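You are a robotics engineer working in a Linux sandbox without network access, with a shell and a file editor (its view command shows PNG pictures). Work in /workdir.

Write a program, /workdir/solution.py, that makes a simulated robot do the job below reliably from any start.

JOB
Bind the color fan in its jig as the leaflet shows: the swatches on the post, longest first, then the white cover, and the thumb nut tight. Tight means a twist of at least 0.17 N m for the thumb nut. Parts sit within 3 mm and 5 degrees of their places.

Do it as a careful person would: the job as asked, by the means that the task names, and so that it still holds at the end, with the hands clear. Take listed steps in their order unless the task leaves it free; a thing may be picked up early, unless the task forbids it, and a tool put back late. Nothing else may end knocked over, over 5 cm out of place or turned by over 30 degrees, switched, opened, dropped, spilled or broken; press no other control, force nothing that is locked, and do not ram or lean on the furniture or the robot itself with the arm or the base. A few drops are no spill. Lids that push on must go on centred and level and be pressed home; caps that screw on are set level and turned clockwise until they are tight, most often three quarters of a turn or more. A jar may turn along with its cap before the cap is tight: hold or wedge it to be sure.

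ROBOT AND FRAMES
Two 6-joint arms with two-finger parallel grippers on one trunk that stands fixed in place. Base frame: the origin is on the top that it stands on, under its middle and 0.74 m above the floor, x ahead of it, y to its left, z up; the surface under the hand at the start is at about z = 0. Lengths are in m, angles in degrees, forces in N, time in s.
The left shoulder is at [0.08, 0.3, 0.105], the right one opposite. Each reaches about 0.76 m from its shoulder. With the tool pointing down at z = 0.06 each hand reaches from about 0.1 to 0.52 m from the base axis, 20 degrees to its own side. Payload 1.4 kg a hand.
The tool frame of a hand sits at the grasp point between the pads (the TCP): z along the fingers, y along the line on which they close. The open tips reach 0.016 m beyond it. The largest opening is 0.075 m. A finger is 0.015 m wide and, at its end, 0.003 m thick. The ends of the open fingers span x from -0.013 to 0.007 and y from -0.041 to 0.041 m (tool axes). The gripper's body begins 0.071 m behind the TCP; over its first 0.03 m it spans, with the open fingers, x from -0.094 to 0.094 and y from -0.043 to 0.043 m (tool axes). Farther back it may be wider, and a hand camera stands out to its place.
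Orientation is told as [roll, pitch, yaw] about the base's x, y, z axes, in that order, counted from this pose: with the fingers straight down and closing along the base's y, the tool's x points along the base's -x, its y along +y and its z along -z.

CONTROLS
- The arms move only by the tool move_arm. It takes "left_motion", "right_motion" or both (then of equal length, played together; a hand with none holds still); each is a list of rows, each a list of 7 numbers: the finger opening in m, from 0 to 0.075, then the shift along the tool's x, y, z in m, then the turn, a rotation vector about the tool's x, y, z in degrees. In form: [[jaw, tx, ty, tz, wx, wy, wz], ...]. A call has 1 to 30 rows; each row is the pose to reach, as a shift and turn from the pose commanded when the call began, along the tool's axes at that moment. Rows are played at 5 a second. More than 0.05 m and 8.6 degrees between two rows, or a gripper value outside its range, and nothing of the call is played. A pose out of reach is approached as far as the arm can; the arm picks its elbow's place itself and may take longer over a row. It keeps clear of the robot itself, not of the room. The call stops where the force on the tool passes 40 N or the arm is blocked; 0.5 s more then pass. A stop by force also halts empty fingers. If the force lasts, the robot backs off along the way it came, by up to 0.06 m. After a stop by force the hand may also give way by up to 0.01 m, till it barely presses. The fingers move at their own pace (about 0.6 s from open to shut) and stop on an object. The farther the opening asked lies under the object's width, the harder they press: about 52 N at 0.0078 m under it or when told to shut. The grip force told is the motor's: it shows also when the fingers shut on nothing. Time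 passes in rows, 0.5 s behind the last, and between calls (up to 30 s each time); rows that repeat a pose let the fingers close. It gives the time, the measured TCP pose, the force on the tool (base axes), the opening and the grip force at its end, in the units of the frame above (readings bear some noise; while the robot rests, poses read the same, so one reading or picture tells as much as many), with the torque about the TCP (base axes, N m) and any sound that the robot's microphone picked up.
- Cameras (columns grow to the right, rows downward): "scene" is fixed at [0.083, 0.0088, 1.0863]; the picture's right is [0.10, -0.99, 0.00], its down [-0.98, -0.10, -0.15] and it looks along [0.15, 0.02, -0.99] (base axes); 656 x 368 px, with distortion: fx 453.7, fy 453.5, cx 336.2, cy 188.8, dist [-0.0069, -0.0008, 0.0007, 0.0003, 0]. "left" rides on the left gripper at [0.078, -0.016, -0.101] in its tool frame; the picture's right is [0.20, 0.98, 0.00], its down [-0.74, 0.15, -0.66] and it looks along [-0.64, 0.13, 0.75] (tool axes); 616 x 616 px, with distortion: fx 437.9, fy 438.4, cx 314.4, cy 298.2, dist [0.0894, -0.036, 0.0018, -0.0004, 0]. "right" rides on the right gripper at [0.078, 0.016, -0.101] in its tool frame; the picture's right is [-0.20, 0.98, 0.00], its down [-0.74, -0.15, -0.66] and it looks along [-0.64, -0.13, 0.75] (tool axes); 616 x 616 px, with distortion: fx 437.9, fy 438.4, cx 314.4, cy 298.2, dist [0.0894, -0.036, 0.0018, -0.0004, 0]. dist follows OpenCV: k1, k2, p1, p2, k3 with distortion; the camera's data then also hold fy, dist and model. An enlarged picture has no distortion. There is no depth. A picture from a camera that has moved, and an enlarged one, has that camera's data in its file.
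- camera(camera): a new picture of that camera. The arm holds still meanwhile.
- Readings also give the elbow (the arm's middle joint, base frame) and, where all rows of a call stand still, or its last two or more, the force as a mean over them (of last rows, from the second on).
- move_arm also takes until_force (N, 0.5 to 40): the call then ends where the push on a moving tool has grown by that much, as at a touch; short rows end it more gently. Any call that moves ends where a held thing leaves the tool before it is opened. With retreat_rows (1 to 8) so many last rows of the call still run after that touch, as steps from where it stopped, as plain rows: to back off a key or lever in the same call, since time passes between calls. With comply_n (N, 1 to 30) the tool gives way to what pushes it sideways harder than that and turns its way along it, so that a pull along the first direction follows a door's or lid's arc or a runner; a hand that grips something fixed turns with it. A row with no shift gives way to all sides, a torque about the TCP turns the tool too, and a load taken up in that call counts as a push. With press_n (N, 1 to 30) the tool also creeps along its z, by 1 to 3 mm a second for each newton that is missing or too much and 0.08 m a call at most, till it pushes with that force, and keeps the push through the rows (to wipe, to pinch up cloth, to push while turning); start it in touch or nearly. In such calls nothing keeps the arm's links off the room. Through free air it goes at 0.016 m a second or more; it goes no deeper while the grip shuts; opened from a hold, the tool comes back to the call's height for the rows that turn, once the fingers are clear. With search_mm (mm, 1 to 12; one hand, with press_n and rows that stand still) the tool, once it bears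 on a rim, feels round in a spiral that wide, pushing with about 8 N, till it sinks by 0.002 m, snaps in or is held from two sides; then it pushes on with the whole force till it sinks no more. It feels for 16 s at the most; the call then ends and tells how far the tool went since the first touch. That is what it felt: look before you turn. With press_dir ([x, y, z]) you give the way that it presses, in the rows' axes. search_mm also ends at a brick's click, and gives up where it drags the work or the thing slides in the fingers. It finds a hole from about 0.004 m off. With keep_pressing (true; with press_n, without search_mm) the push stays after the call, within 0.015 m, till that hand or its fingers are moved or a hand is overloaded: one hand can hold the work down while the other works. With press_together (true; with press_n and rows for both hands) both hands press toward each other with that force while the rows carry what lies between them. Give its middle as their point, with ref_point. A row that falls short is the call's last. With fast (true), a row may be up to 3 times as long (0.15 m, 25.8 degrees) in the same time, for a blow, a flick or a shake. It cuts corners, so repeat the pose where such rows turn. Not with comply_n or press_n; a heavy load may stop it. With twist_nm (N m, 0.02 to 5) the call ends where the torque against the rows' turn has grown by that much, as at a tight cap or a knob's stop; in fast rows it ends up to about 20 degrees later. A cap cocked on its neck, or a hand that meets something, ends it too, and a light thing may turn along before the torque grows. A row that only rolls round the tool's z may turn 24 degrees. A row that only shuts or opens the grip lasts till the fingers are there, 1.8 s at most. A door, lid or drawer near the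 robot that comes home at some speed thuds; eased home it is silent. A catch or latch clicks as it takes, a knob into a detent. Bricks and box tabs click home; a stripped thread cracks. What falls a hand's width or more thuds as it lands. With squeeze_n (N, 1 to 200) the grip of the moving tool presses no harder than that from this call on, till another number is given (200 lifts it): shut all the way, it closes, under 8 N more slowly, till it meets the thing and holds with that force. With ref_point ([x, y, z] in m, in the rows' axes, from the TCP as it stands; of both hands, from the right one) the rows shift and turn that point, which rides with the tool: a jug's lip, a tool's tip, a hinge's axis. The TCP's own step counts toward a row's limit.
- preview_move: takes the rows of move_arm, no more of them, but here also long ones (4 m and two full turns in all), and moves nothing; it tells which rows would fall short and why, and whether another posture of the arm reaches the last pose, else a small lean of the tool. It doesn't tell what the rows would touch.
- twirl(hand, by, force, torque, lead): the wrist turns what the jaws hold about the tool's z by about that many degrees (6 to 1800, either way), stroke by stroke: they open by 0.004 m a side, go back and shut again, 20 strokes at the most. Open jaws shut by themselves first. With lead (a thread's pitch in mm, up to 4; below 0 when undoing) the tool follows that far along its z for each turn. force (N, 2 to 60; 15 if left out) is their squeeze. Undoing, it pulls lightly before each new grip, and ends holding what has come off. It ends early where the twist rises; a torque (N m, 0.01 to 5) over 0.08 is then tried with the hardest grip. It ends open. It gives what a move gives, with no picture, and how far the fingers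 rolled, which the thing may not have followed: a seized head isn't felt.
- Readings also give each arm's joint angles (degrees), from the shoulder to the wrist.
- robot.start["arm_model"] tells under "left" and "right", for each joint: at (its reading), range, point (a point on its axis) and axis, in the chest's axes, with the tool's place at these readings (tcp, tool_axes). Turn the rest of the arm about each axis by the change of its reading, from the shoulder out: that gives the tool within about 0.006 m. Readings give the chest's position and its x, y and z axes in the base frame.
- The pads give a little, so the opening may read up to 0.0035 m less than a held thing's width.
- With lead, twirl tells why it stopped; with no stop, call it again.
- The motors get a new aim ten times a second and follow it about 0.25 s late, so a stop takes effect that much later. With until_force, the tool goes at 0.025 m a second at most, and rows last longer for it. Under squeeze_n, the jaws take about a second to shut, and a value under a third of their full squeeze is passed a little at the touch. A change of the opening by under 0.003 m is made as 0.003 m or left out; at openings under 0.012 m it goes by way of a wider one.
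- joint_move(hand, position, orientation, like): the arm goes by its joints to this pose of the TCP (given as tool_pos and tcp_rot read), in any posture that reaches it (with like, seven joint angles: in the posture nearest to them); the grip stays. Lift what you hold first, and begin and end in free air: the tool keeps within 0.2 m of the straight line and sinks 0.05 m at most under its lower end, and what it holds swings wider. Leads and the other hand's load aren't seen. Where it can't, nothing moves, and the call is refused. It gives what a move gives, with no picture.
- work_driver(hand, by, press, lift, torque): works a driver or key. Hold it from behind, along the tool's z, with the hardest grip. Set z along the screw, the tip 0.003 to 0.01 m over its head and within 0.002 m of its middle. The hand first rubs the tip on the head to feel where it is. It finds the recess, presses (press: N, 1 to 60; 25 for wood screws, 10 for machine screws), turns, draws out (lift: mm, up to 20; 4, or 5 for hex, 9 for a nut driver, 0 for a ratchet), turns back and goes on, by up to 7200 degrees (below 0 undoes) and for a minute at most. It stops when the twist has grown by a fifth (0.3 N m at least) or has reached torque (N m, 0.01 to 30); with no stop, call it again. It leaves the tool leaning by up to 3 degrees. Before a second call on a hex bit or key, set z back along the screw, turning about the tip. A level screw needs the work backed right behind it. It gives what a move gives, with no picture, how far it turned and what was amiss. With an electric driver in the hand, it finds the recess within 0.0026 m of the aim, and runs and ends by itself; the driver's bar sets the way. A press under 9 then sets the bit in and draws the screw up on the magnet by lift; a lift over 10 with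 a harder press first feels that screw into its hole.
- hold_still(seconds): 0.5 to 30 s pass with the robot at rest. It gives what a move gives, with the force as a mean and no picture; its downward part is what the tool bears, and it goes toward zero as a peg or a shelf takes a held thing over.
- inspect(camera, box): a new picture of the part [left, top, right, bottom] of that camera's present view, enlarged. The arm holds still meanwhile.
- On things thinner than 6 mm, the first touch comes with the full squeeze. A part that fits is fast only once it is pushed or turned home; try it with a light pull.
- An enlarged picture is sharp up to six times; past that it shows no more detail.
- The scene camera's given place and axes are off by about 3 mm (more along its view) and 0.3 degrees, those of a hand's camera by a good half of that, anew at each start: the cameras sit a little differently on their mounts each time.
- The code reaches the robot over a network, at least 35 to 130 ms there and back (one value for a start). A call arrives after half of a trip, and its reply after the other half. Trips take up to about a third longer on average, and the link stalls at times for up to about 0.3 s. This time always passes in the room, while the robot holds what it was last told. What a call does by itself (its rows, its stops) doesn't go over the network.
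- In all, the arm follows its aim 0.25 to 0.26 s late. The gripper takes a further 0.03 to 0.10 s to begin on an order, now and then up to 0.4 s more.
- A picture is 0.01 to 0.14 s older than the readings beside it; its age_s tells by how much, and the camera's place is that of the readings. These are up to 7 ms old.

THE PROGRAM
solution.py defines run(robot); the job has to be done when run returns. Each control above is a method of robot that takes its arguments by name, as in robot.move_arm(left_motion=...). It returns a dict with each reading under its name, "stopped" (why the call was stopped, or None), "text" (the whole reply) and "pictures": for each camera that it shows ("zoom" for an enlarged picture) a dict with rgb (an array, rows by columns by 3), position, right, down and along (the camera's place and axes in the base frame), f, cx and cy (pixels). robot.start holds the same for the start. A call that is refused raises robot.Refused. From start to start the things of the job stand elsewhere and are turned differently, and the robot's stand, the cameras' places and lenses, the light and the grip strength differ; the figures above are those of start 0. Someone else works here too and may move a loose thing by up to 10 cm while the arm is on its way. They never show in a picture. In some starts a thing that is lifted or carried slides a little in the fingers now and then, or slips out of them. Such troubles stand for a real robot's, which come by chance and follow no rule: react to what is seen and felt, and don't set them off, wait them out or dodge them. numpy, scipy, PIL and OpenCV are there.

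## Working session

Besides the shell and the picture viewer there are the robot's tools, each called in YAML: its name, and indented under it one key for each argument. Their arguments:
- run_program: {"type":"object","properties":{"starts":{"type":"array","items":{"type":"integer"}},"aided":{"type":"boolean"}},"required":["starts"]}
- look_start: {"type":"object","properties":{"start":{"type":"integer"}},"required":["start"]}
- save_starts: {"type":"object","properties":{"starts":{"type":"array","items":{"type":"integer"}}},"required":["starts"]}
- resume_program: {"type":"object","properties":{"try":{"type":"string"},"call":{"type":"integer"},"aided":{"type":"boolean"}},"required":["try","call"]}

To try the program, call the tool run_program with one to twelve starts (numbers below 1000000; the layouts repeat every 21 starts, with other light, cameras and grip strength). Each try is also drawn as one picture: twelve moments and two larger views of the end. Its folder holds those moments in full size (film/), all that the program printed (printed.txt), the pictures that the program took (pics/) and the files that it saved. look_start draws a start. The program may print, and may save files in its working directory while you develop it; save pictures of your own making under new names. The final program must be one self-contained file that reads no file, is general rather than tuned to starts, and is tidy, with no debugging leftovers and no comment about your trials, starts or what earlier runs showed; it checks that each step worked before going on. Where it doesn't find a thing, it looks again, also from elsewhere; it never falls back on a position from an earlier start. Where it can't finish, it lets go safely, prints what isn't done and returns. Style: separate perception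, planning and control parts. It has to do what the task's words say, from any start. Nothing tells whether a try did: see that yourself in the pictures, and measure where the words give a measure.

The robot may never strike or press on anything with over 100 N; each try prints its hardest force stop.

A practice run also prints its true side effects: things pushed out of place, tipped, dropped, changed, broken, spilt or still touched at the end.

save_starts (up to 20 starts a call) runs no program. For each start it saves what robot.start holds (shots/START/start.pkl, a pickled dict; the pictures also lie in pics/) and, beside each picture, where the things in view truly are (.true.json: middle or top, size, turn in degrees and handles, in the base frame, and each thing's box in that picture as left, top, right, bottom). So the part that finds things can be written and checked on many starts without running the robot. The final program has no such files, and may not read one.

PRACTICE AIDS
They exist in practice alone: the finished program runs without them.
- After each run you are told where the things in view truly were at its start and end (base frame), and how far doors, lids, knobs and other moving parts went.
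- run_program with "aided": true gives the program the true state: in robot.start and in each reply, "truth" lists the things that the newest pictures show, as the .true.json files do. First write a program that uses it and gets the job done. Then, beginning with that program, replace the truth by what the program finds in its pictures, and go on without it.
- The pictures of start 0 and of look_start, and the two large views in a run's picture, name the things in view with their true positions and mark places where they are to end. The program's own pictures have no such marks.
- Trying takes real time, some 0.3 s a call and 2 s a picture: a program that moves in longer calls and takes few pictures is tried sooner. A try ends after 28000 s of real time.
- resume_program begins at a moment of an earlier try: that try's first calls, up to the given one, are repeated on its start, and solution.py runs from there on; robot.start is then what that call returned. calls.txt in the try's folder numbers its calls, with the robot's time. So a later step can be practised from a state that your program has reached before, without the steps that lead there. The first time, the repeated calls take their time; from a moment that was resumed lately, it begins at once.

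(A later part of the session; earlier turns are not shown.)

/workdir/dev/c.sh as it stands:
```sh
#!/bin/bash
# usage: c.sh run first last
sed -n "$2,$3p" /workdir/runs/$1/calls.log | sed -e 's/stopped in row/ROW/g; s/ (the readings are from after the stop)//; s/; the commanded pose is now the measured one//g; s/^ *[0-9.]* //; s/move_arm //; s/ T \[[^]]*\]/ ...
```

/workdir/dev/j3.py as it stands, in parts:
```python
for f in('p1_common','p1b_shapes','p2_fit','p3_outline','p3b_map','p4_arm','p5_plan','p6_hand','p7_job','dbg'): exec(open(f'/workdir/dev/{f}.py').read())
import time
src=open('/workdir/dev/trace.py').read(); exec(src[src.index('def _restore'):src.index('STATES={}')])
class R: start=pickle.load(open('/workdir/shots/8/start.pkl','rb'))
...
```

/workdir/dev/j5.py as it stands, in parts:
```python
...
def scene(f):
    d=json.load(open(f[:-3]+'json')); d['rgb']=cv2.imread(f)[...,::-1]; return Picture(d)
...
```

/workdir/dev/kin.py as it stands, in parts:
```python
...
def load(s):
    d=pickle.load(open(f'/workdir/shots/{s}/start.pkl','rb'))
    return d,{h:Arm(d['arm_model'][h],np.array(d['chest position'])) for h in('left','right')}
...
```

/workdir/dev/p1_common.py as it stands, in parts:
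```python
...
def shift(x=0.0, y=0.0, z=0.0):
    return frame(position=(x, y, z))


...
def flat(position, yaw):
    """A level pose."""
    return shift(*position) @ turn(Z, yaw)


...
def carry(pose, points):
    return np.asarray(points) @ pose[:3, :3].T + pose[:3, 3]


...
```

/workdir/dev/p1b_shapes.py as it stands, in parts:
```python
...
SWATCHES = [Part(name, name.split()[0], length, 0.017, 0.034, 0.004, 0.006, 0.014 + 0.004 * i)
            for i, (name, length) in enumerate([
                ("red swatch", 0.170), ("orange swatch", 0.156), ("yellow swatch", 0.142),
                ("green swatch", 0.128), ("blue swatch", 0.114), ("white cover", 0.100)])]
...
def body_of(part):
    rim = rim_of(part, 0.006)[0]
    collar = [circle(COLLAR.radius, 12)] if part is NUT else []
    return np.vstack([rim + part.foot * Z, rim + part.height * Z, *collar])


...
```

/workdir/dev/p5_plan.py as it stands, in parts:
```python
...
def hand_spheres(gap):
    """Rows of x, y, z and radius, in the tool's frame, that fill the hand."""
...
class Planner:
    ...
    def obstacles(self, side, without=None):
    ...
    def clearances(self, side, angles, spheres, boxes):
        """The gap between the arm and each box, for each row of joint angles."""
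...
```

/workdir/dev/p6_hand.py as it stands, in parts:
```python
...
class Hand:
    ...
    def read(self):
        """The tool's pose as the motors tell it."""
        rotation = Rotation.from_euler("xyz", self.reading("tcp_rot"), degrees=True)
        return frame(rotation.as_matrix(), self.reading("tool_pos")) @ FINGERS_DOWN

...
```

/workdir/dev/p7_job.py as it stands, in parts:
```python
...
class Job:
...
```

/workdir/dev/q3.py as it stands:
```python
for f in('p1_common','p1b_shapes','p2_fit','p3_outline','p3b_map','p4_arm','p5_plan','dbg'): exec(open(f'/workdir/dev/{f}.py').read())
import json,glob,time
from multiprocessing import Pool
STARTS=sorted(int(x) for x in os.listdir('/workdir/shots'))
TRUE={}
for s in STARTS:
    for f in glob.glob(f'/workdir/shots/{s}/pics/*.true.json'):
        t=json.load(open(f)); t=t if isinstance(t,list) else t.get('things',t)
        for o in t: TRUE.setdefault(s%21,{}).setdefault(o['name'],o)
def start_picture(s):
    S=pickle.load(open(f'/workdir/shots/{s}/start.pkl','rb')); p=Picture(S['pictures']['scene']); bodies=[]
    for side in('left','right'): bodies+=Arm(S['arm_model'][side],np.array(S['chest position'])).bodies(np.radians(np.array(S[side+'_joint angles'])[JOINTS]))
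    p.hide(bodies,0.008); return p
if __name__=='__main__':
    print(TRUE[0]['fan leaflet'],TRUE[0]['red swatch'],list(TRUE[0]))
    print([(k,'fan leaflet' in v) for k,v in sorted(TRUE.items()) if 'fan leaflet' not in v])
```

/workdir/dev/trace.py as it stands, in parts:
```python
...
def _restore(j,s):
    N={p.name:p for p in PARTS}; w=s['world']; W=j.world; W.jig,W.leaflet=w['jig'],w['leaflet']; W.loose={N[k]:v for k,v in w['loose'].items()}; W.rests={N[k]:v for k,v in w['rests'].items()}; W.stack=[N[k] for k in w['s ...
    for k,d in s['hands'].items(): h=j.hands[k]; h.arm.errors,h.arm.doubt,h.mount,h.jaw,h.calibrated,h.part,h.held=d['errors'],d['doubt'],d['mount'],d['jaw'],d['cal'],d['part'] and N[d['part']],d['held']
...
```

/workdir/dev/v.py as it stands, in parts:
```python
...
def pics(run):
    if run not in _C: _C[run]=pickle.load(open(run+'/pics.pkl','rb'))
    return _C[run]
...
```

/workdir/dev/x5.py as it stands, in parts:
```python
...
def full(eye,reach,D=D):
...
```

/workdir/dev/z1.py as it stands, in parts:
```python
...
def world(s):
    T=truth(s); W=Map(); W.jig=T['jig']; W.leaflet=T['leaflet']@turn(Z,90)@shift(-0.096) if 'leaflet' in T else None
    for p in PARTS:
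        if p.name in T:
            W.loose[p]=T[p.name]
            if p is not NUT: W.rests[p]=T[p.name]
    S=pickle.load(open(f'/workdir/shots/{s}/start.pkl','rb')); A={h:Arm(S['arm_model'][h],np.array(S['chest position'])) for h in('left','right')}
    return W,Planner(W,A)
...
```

View /workdir/m.png

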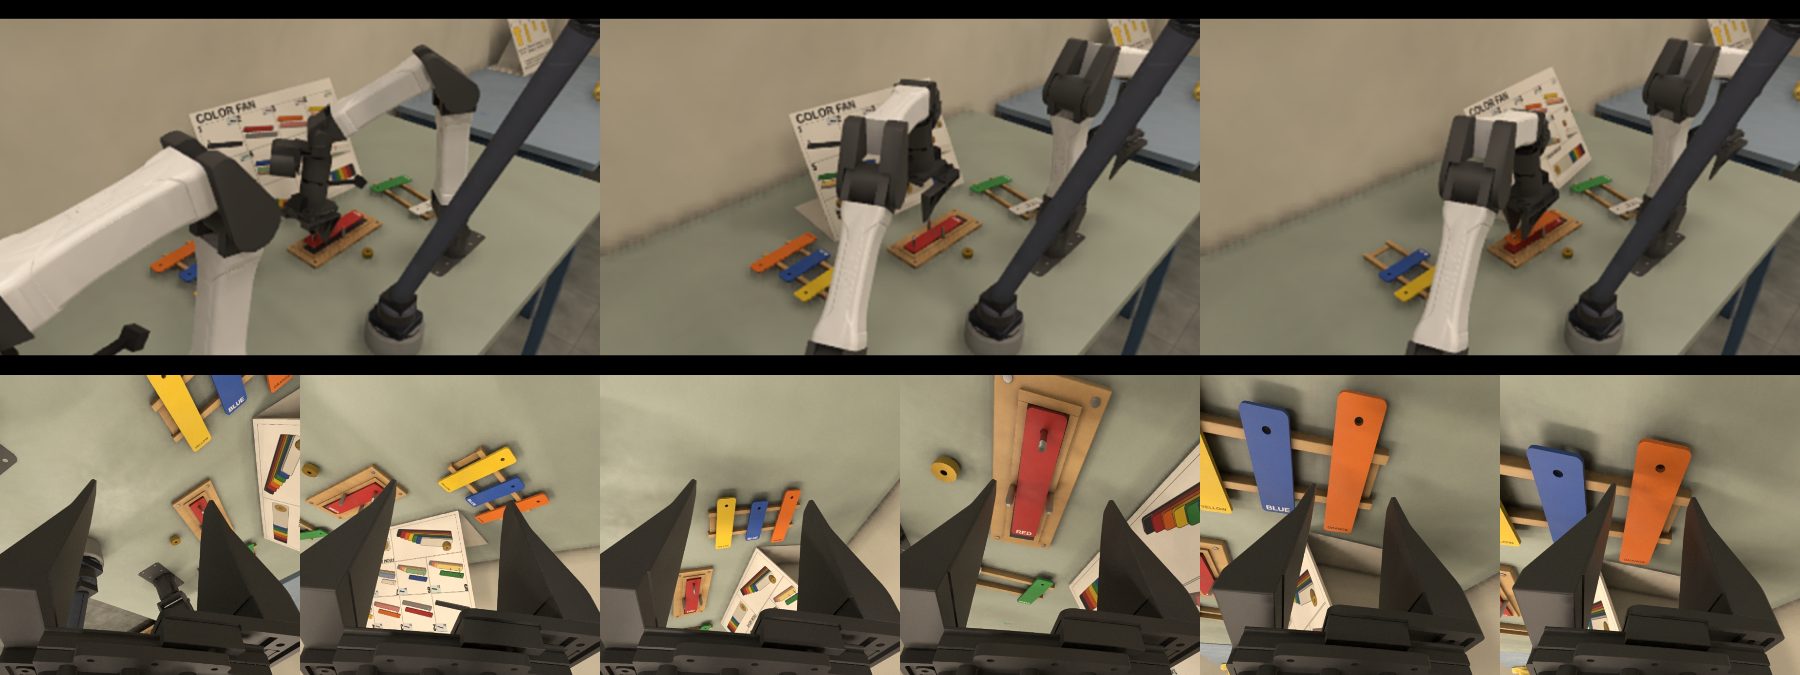

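```bash
cd /workdir; dev/c.sh 046_start226 72 92; python - <<'E'
import cv2,numpy as np
r='runs/046_start226/'
hs=[cv2.resize(cv2.imread(r+f'p{n}.png'),(400,400)) for n in (16,18,22,23,25,27,32,33)]
cv2.imwrite('m.png',np.vstack([np.hstack(hs[:4]),np.hstack(hs[4:])]))
E
cat dev/trace.py | head -80; cat runs/046_start226/printed.txt | tail -30 | cut -c1-200
```

```text
72 camera {'camera': 'left'}
73 115.2 l 5x jaw 50 [1.6, -2.0, 14.4] [0.5, 0.3, 0.0]  -> [450.9, 180.7, 24.7] [1.3, -10.6, -86.4] F [-0.5, -0.7, 1.1] q [18.8, 31.5, 86.1, 57.1, 80.7, -67.1] 49.9 0.1  
74 camera {'camera': 'left'}
75 116.2 l 1x jaw 50 [-1.5, -1.2, -1.6] [0.1, 0.1, 0.2]  -> [450.3, 179.6, 24.7] [1.3, -10.6, -86.4] F [1.2, -0.5, 0.1] q [19.0, 31.5, 86.1, 57.2, 80.7, -66.9] 49.9 0.1  
76 camera {'camera': 'left'}
77 117.1 l 1x jaw 50 [-0.9, -0.7, -1.7] [0.0, 0.1, 0.3]  -> [449.6, 179.1, 25.0] [1.2, -10.6, -86.7] F [2.0, 0.1, 0.1] q [19.1, 31.4, 86.2, 57.3, 80.7, -67.1] 49.9 0.1  
78 camera {'camera': 'left'}
79 118.0 l 1x jaw 50 [-0.3, 0.2, -1.6] [-0.1, 0.1, -0.0]  -> [448.8, 179.0, 25.0] [1.1, -10.5, -86.7] F [1.9, -1.2, -1.0] q [19.1, 31.4, 86.2, 57.4, 80.7, -67.1] 49.9 0.0  
80 camera {'camera': 'left'}
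81 118.9 l 1x jaw 50 [-0.4, 0.6, -1.5] [-0.2, 0.0, 0.0]  -> [448.1, 179.1, 27.2] [1.1, -10.1, -86.7] F [-0.5, 0.2, -0.2] q [19.3, 31.3, 85.9, 57.9, 81.1, -66.9] 49.9 0.2  
82 120.3 l 3x jaw 0 [0.0, 0.0, 0.0] [0.0, 0.0, 0.0]  -> [448.2, 178.7, 29.1] [1.2, -10.1, -86.9] F [-1.2, 0.3, 0.2] q [19.4, 31.1, 85.6, 58.2, 81.1, -67.0] 32.8 52.6  
83 121.7 l 4x jaw 0 [0.8, -0.4, -14.8] [0.0, -0.3, -0.2]  -> [446.2, 182.0, 41.3] [1.0, -10.1, -86.7] F [4.9, -1.8, -0.4] q [19.0, 30.1, 84.4, 60.7, 81.0, -67.3] 32.8 53.1  
84 123.3 l 5x jaw 0 [-8.1, 0.5, -46.6] [-0.0, 0.1, -0.1]  -> [446.2, 182.2, 88.6] [0.9, -10.1, -86.8] F [1.1, 0.2, -1.1] q [19.0, 29.0, 75.2, 71.1, 81.0, -67.3] 32.8 52.8  
85 camera {'camera': 'left'}
86 inspect {'camera': 'left', 'box': [213, 133, 423, 343]}
87 126.5 l 12x jaw 0 [-260.9, -191.7, 42.6] [1.4, -0.8, 5.7]  -> [269.8, -93.7, 92.6] [0.9, -11.1, -92.4] F [-3.6, 7.6, -3.3] q [62.9, 40.5, 56.1, 73.2, 85.3, -29.0] 32.8 53.3  
88 camera {'camera': 'left'}
89 inspect {'camera': 'left', 'box': [213, 132, 423, 342]}
90 128.7 l 6x jaw 0 [4.1, -0.0, 16.5] [0.4, 1.4, 0.2]  -> [271.0, -93.4, 77.9] [0.7, -10.1, -92.7] F [0.1, -1.2, 0.9] q [62.9, 41.3, 58.1, 71.5, 85.6, -29.4] 32.8 52.9  
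91 camera {'camera': 'left'}
92 130.3 l 4x jaw 0 [1.5, -1.2, 9.1] [-0.0, 0.2, -0.0]  -> [269.7, -92.0, 66.5] [0.7, -9.4, -92.8] F [-3.8, 8.9, -3.0] q [63.1, 41.4, 60.6, 69.4, 86.0, -29.3] 32.8 53.2  


# ---- debugging hooks
import time,traceback
PICS=[]
def _wrap(cls,name,show):
    f=getattr(cls,name) if cls else globals()[name]
    def g(*a,**k):
        try: r=f(*a,**k)
        except Trouble as e: print('   !',name,e); raise
        t=show(r,*a,**k)
        if t is not None: print(t)
        return r
    if cls: setattr(cls,name,g)
    else: globals()[name]=g
def _fs(f): return '%.2f '%agreement(f)+' '.join('%s %d/%d'%(k[:2],f.found[k],f.expected[k]) for k in f.found)
def _pl(p): return '(%.0f %.0f %.1f y%.1f l%.1f)'%(*p[:3,3]*1e3,yaw_of(p),lean_of(p))
def _gd(g): R=g.pose; return 'x%.0f h%.0f p%.0f r%.0f d%.1f'%(carry(R,TIP*Z)[0]*1e3,np.degrees(np.arctan2(R[0,1],R[1,1])),-np.degrees(np.arcsin(R[2,0])),np.degrees(np.arcsin(R[2,1])),depth_of(SWATCHES[0],R)*1e3)
def _look(p,h,region=None):
    p.n=len(PICS); p.call=h.robot.n
    PICS.append(dict(call=h.robot.n,side=h.side,pose=p.pose,focal=p.focal,centre=p.centre,dist=p.dist,mount=h.mount,gap=h.gap,part=h.part and h.part.name,held=h.held,region=region,fits=[],read=h.read,aim=h.aim,stack=len(JOB[0].world.stack)))
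    cv2.imwrite('p%d.png'%p.n,p.rgb[...,::-1].astype(np.uint8),[cv2.IMWRITE_PNG_COMPRESSION,1])
def _fit(kind):
    def show(f,p,*a,**k):
        if hasattr(p,'n') and f is not None: PICS[p.n]['fits'].append((a[0].name if kind=='part' else 'jig',f.pose))
        p.last=getattr(p,'last',{}); p.last[kind]=f; LAST[kind]=(getattr(p,'n',-1),f)
    return show
LAST={}; JOB=[]
def _lf(kind): n,f=LAST[kind]; return 'p%d '%n+(_fs(f) if f is not None else 'none')
_wrap(Hand,'look',_look); _wrap(None,'measure_part',_fit('part')); _wrap(None,'measure_jig',_fit('jig'))
_wrap(Planner,'choose',lambda r,s,part:'#%d PLAN %s %s'%(JOB[0].robot.n,part.name,r and '%s %s %s'%(r.side,_gd(r.grasp),'' if r.spot is None else _pl(r.spot))))
_wrap(Map,'read_overview',lambda r,w,p:'overview %d pics jig %s leaflet %s '%(len(p),w.jig is not None and _pl(w.jig),w.leaflet is not None and _pl(w.leaflet))+' '.join(k.colour+_pl(v) for k,v in w.loose.items()))
_wrap(None,'measure_leaflet',lambda r,p:'#%d leaflet %s'%(JOB[0].robot.n,r is not None and _pl(r)))
_wrap(Map,'give_up_place',lambda r,w,part:' false lead %s %s'%(part.name,(w.false_leads[-1][1]*1e3).round()))
_wrap(Job,'search',lambda r,j,name,f:None if j.robot.n in STATES and name=='jig' or j.robot.n-max(STATES)<3 else '#%d searched %s jig %s '%(j.robot.n,name,j.world.jig is not None and _pl(j.world.jig))+' '.join(k.colour+_pl(v) for k,v in j.world.loose.items()))
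_wrap(Map,'locate_jig',lambda r,w,p:' jig p%d '%p.n+' | '.join('None' if f is None else _fs(f)+st(inverse(w.jig)@f.pose) for f in r))
_wrap(Map,'locate',lambda r,w,p,part:' locate p%d %s'%(p.n,r and _pl(r.pose)+' '+_fs(r)))
_wrap(None,'measure_nut',lambda r,p,g:'  nut p%d %s %s'%(p.n,_pl(r.pose),_fs(r)) if hasattr(p,'n') and PICS[p.n]['region'] else None)
_wrap(Hand,'learn',lambda r,h,fit,*a:LAST.update(learn=fit))
_wrap(Job,'calibrate',lambda r,j,h:' calibrated %s p%d %s %s'%(h.side,len(PICS)-1,_fs(LAST['learn']),st(inverse(j.world.jig)@LAST['learn'].pose)))
_wrap(Job,'follow',lambda r,j,h,part,pose:' follow %s tips %s %s'%(_pl(r),(carry(inverse(r)@h.pose,TIP*Z)*1e3).round(1),_lf('part')))
def _on(j,h,jig): return '%s lag %s'%(st(inverse(jig)@h.pose@h.held),((h.read-h.aim)[:3,3]*1e3).round(1))
def _vj(r,j,h,jig):
    LAST['J']=r; return ' #%d post %s held %s jig %s | %s | %s'%(j.robot.n,_on(j,h,r),(h.held[:3,3]*1e3).round(1),((inverse(j.world.jig)@r)[:3,3]*1e3).round(1),_lf('part'),_lf('jig'))
_wrap(Job,'view_jig',_vj)
_wrap(Hand,'wriggle',lambda r,h,g,rad:' #%d wriggled %s'%(h.robot.n,_on(0,h,LAST['J'])))
_wrap(Hand,'shove',lambda r,h,*w:' #%d SHOVED %s'%(h.robot.n,_on(0,h,LAST['J'])))
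_wrap(Hand,'dab',lambda r,h,g,l:' #%d dabbed %s'%(h.robot.n,_on(0,h,LAST['J'])))
_wrap(Hand,'nudge',lambda r,h,g,p=0:' #%d nudged %s'%(h.robot.n,_on(0,h,LAST['J'])) if h.part and h.height_over(LAST['J'])<0.048 else None)
_wrap(Job,'check_hold',lambda r,j,h,p,anew=False:' held %s depth %.1f %s'%(st(h.held)[:21],depth_of(h.part,inverse(h.held))*1e3,_lf('part')) if anew or LAST['part'][0]!=p.n else None)
_wrap(Job,'is_seated',lambda r,j,h,part,jig:' SEATED %s %s %s %s t=%.0f'%(r,part.name,st(inverse(LAST['jig'][1].pose@shift(z=part.seat))@LAST['part'][1].pose) if LAST['jig'][1] else 'nojig',_lf('part'),h.readings['clock']))
_wrap(Hand,'screw',lambda r,h,d,t:' #%d screw %d met %s free %s'%(h.robot.n,d,r,h.free_twists[-1:]))
_wrap(Hand,'strain',lambda r,h,d,t:' #%d STRAIN %.2f free %s'%(h.robot.n,r,h.free_twists))
_wrap(Job,'grip',lambda r,j,h,part,pose,g:' gripped z %.1f'%(h.height_over(LAST['J'])*1e3) if part is NUT and 'J' in LAST else None)
_init=Job.__init__
def _init2(s,robot): _init(s,robot); JOB.append(s)
Job.__init__=_init2
_run=run
def _state(j): return dict(world=dict(jig=j.world.jig,leaflet=j.world.leaflet,loose={k.name:v for k,v in j.world.loose.items()},rests={k.name:v for k,v in j.world.rests.items()},nut_height=j.world.nut_height,stack=[k.name for k in j.world.stack]),hands={k:dict(errors=h.arm.errors,doubt=h.arm.doubt,mount=h.mount,jaw=h.jaw,cal=h.calibrated,part=h.part and h.part.name,held=h.held) for k,h in j.hands.items()})
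def _restore(j,s):
    N={p.name:p for p in PARTS}; w=s['world']; W=j.world; W.jig,W.leaflet=w['jig'],w['leaflet']; W.loose={N[k]:v for k,v in w['loose'].items()}; W.rests={N[k]:v for k,v in w['rests'].items()}; W.stack=[N[k] for k in w['stack']]; W.nut_height=w.get('nut_height',POST_TOP)
    for k,d in s['hands'].items(): h=j.hands[k]; h.arm.errors,h.arm.doubt,h.mount,h.jaw,h.calibrated,h.part,h.held=d['errors'],d['doubt'],d['mount'],d['jaw'],d['cal'],d['part'] and N[d['part']],d['held']
STATES={}
_try=Job.try_part
def _try2(j,part): STATES[j.robot.n]=_state(j); pickle.dump(STATES,open('states.pkl','wb')); pickle.dump(PICS,open('pics.pkl','wb')); return _try(j,part)
_tt=Job.tighten
def _tt2(j,h,jig): STATES[j.robot.n]=dict(_state(j),jig=jig,aim=h.aim,side=h.side); print('TIGHTEN at',j.robot.n,_on(j,h,jig)); return _tt(j,h,jig)
Job.tighten=_tt2
Job.try_part=_try2
def run(robot):
    out=sys.stdout; sys.stdout=open('log.txt','w',buffering=1); t0=time.time()
    try: _run(Spy(robot))
    except BaseException: traceback.print_exc(file=sys.stdout)
    finally:
        pickle.dump(PICS,open('pics.pkl','wb')); pickle.dump(STATES,open('states.pkl','wb')); print('real time %.0f'%(time.time()-t0)); sys.stdout=out
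        print(''.join(l[:200] for l in open('log.txt').readlines()[-3:]))
def resume_job(robot,folder,start,call):
    S=pickle.load(open(f'/workdir/shots/{start}/start.pkl','rb')); now={k:v for k,v in robot.start.items() if k not in('pictures','arm_model')}
    R=Spy(robot); R.start=S; j=Job(R); s=pickle.load(open(f'/workdir/runs/{folder}/states.pkl','rb'))[call]; _restore(j,s)
    for h in j.hands.values(): h.readings.update(now); h.aim=h.read
 SEATED True thumb nut [ -0.83   0.15  -1.28 |  0.21 -0.42  0.01] p166 0.90 br 18/18 ho 17/24 si 59/63 t=842
The fan is bound and its nut is tight.
real time 1276
```

View /workdir/m.png

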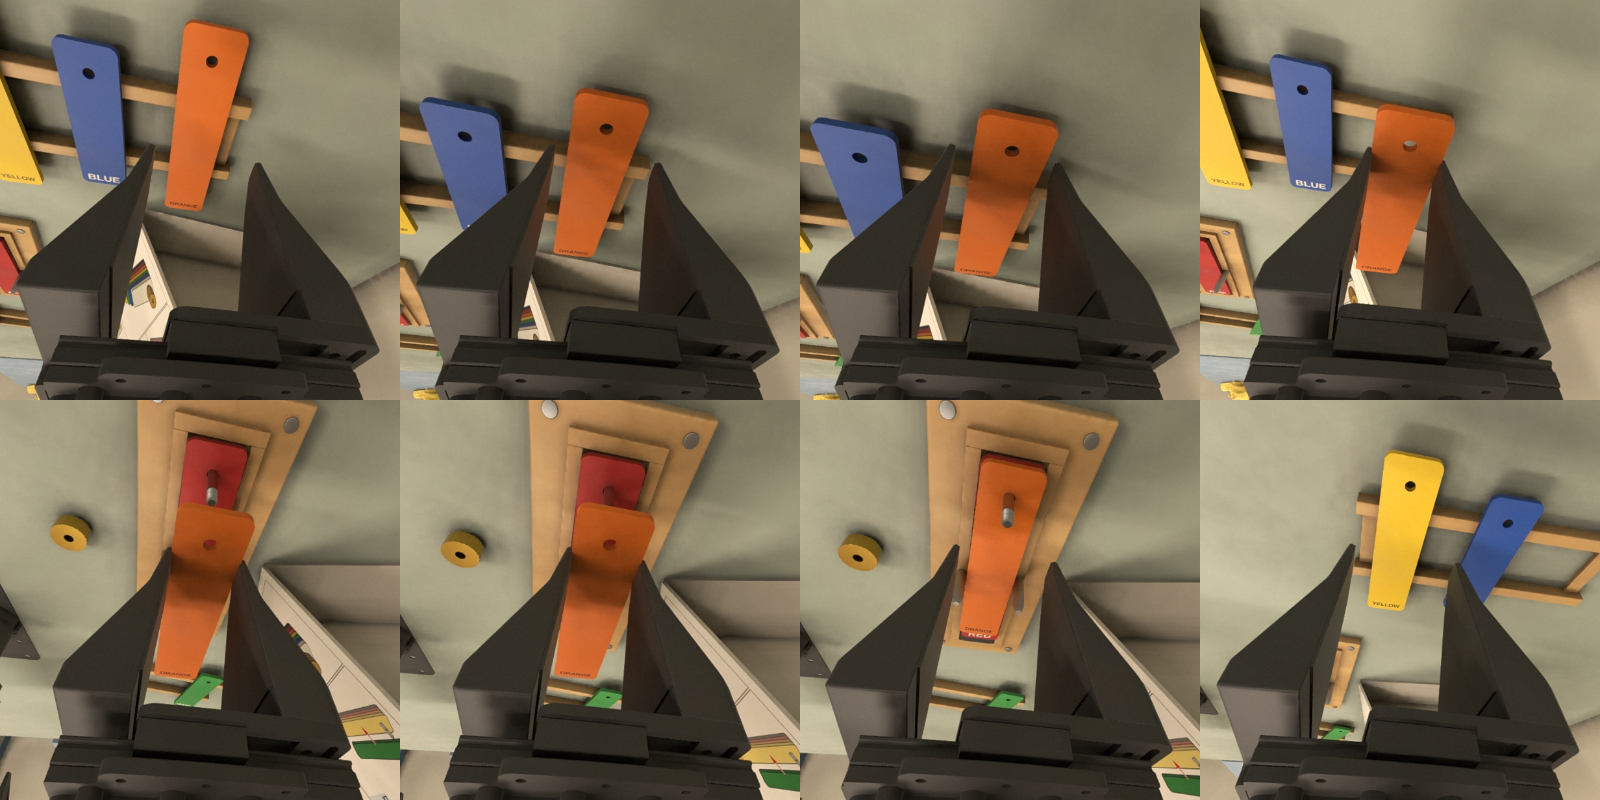

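```bash
cd /workdir; cat dev/q6.py | head -30; python - <<'E'
import json,glob
for s in (16,79,100,121,142):
    try:
        T=json.load(open(glob.glob(f'/workdir/shots/{s}/pics/*scene.true.json')[0]))
    except Exception as e: print(s,e); continue
    T=T if isinstance(T,list) else T.get('things',T)
    print(s,[t for t in T if 'leaf' in json.dumps(t)])
E
cat > dev/k1.py <<'E'
for f in('p1_common','p1b_shapes','p2_fit','p3_outline','p3b_map','p4_arm','p5_plan','p6_hand','p7_job','dbg'): exec(open(f'/workdir/dev/{f}.py').read())
src=open('/workdir/dev/trace.py').read(); exec(src[src.index('def _restore'):src.index('STATES={}')])
class R: start=pickle.load(open('/workdir/shots/16/start.pkl','rb'))
S=pickle.load(open('/workdir/runs/046_start226/states.pkl','rb')); print(list(S))
j=Job(R); _restore(j,S[109]); h=j.hands['left']; P=j.planner
E=pickle.load(open('/workdir/runs/046_start226/pics.pkl','rb'))[25]; part=SWATCHES[1]; held=E['held']
pts=carry(held,body_of(part)); sph=np.vstack([hand_spheres(0.033),np.c_[pts,np.full(len(pts),0.002)]])
a=np.radians([19.0, 29.0, 75.2, 71.1, 81.0, -67.3]); b=np.radians([62.9, 40.5, 56.1, 73.2, 85.3, -29.0])
for name,L in (('mapped',j.world.leaflet),('unmasked',flat((0.413,-0.192,0),-6)),('true',flat((0.496,-0.189,0),-4)@shift(-0.0975))):
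    j.world.leaflet=L; B=P.obstacles('left',part)
    print(name,(L[:3,3]*1e3).round(),(P.clearances('left',np.linspace(a,b,12),sph,B)[:,4]*1e3).round())
E
python dev/k1.py; grep -n "def find_leaflet" -A32 dev/p*.py | cut -d- -f3- | cut -c1-150; grep -n "def leaflet_outline" -A25 dev/p*.py | cut -d- -f3- | cut -c1-150
```

```text
exec(open('/workdir/dev/q3.py').read().split("if __name__=='__main__':")[0])
def true_leaflet(s):
    o=TRUE[s%21].get('fan leaflet')
    return {6:flat((0.495,-0.126,0),8),8:flat((0.514,-0.225,0),-8),15:flat((0.476,-0.267,0),2)}[s%21] if o is None else flat((*o['centre'][:2],0),o['yaw']+90)@shift(-0.0965)
RUNS={}
for d in sorted(glob.glob('/workdir/runs/0*_start*')):
    k=int(os.path.basename(d)[:3])
    if k in(22,23,26,28,29,30,31) or k>=36:
        if os.path.exists(d+'/pics/001_scene.png'): RUNS[int(d.split('start')[1])]=d
def overview(s):
    S=pickle.load(open(f'/workdir/shots/{s if s in STARTS else s%21}/start.pkl','rb')); arms={side:Arm(S['arm_model'][side],np.array(S['chest position'])) for side in('left','right')}
    sets=[]
    for f in sorted(glob.glob(RUNS[s]+'/pics/*.png'))[3:]:
        kind=f.split('_')[-1][:-4]
        if kind=='scene':
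            if len(sets)==2: break
            sets.append([])
        elif kind!='zoom': break
        d=json.load(open(f[:-4]+'.json'))
        if sets[-1] and np.linalg.norm(np.array(d['position'])-sets[-1][-1].pose[:3,3])>0.01: break
        d['rgb']=cv2.imread(f)[...,::-1]; sets[-1].insert(max(0,len(sets[-1])-1),Picture(d))
    for k,ps in enumerate(sets):
        bodies=[b for side,a in arms.items() for b in a.bodies(PARKED if k else np.radians(np.array(S[side+'_joint angles'])[JOINTS]))]
        for p in ps: p.hide(bodies+[MAST],0.008)
    return sets
def unpack(e):
    p=Picture.__new__(Picture); p.__dict__.update(e); p.rgb=e['rgb'].astype(np.float32); return p
if __name__=='__main__':
    print(len(RUNS),sorted(RUNS)); print([(s,[len(x) for x in overview(s)]) for s in (0,16,52,72,122)])
16 [{'name': 'fan leaflet', 'centre': [0.496, -0.189, 0.133], 'size': [0.42, 0.193, 0.265], 'yaw': -94.0, 'tilt': 0, 'foot_top_z': [0.0, 0.265], 'box': [258, 120, 342, 214]}]
79 [{'name': 'fan leaflet', 'centre': [0.496, -0.189, 0.133], 'size': [0.42, 0.193, 0.265], 'yaw': -94.0, 'tilt': 0, 'foot_top_z': [0.0, 0.265], 'box': [196, 65, 392, 248]}]
100 [{'name': 'fan leaflet', 'centre': [0.496, -0.189, 0.133], 'size': [0.42, 0.193, 0.265], 'yaw': -94.0, 'tilt': 0, 'foot_top_z': [0.0, 0.265], 'box': [205, -3, 425, 156]}]
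121 [{'name': 'fan leaflet', 'centre': [0.496, -0.189, 0.133], 'size': [0.42, 0.193, 0.265], 'yaw': -94.0, 'tilt': 0, 'foot_top_z': [0.0, 0.265], 'box': [197, -3, 418, 156]}]
142 [{'name': 'fan leaflet', 'centre': [0.496, -0.189, 0.133], 'size': [0.42, 0.193, 0.265], 'yaw': -94.0, 'tilt': 0, 'foot_top_z': [0.0, 0.265], 'box': [231, -3, 454, 128]}]
[12, 49, 109, 138, 173, 177, 217, 285, 286, 289, 293, 295, 298, 300, 302, 305, 307, 310, 313, 340]
mapped [ 431. -216.    0.] [ 64.  39.  22.  27.  36.  47.  60.  75.  92. 110. 130. 152.]
unmasked [ 413. -192.    0.] [ 41.  15.   8.  14.  23.  33.  45.  60.  76.  93. 113. 134.]
true [ 399. -182.    0.] [ 27.   0. -12.  -4.   5.  17.  30.  45.  62.  80. 100. 122.]
dev/p3_outline.py:361:def find_leaflet(picture):
    """The pose in which the leaflet's face covers the most printed paper."""
    face = box_corners(np.linspace(0.05, 0.95, 8), np.linspace(-0.46, 0.46, 11), (0,))[:, [0, 1, 0]] \
        * (LEAFLET_TOP[0], LEAFLET_WIDTH, LEAFLET_TOP[1])
    front = unit(np.array([-LEAFLET_TOP[1], 0, LEAFLET_TOP[0]]))
    votes = print_votes(picture)
    places = box_corners(np.arange(0.2, 0.8, 0.02), np.arange(-0.6, 0.6, 0.02), (0,))

    def best_at(yaw):
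        points = carry(inverse(picture.pose), places[:, None] + carry(turn(Z, yaw), face))
        facing = np.maximum((picture.pose[:3, 3] - places) @ carry(turn(Z, yaw), front), 0)
        areas = facing[:, None] / np.maximum(points[..., 2], 0.1) ** 3
        scores = np.sum(areas * cv2.remap(votes, picture.pixels(points).astype(np.float32), None, cv2.INTER_LINEAR), 1)
        return scores.max(), flat(places[scores.argmax()], yaw)

    return best_of(map(best_at, range(-80, 81, 3)), -np.inf)[1]


dev/p3_outline.py:97:def leaflet_outline(eye, reach):
    """The four edges of the leaflet's face."""
    top, half = np.array([LEAFLET_TOP[0], 0, LEAFLET_TOP[1]]), LEAFLET_WIDTH / 2 * Y
    foot = 0.02 * top
    sides = [(foot - half, foot + half, -top), (top - half, top + half, top),
             (foot - half, top - half, -Y), (foot + half, top + half, Y)]
    return [line_edges("side", start, end, unit(out), paleness, 0.008) for start, end, out in sides]


def meets_drum(eye, points, drum):
    """Whether the lines from the eye through these points meet a drum that stands on the z axis."""
    rays = points - eye + 1e-9
    nearest = -(rays[:, :2] @ eye[:2]) / np.sum(rays[:, :2] ** 2, 1)
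    limits = np.sort((np.array([drum.low, drum.high]) - eye[2]) / rays[:, 2:], 1)
    return np.linalg.norm(eye[:2] + np.clip(nearest, *limits.T)[:, None] * rays[:, :2], axis=1) < drum.radius


def nut_outline(table):
    """The nut's silhouette from any side, found by its colour; from close by also its inner edges.

    From a low angle its flat faces look pale, so that the colour does not tell their edges.
    """
    def tint(colours):
        return evidence(NUT.colour, colours / table, 0.1)

    def outline(eye, reach):
```

```bash
cd /workdir; cat > dev/lf.py <<'E'
# anaglyph of first and last film frame: ghosting shows what has moved
import cv2,glob,sys,numpy as np
ims=[]
for run in sys.argv[1:]:
    for d in sorted(glob.glob(f'/workdir/runs/{run}*')):
        F=sorted(glob.glob(d+'/film/*.png'))
        if not F: continue
        a,b=[cv2.cvtColor(cv2.imread(f),cv2.COLOR_BGR2GRAY)[20:380] for f in (F[0],F[-1])]
        im=cv2.resize(np.dstack([b,b,a]),(400,225),interpolation=cv2.INTER_AREA); cv2.putText(im,d.split('/')[-1],(4,16),0,0.55,(0,255,255),2); ims.append(im)
while len(ims)%5: ims.append(ims[0]*0)
cv2.imwrite('/workdir/m.png',np.vstack([np.hstack(ims[i:i+5]) for i in range(0,len(ims),5)]))
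E
python dev/lf.py 044 045 046
```

```text
(no output)
```

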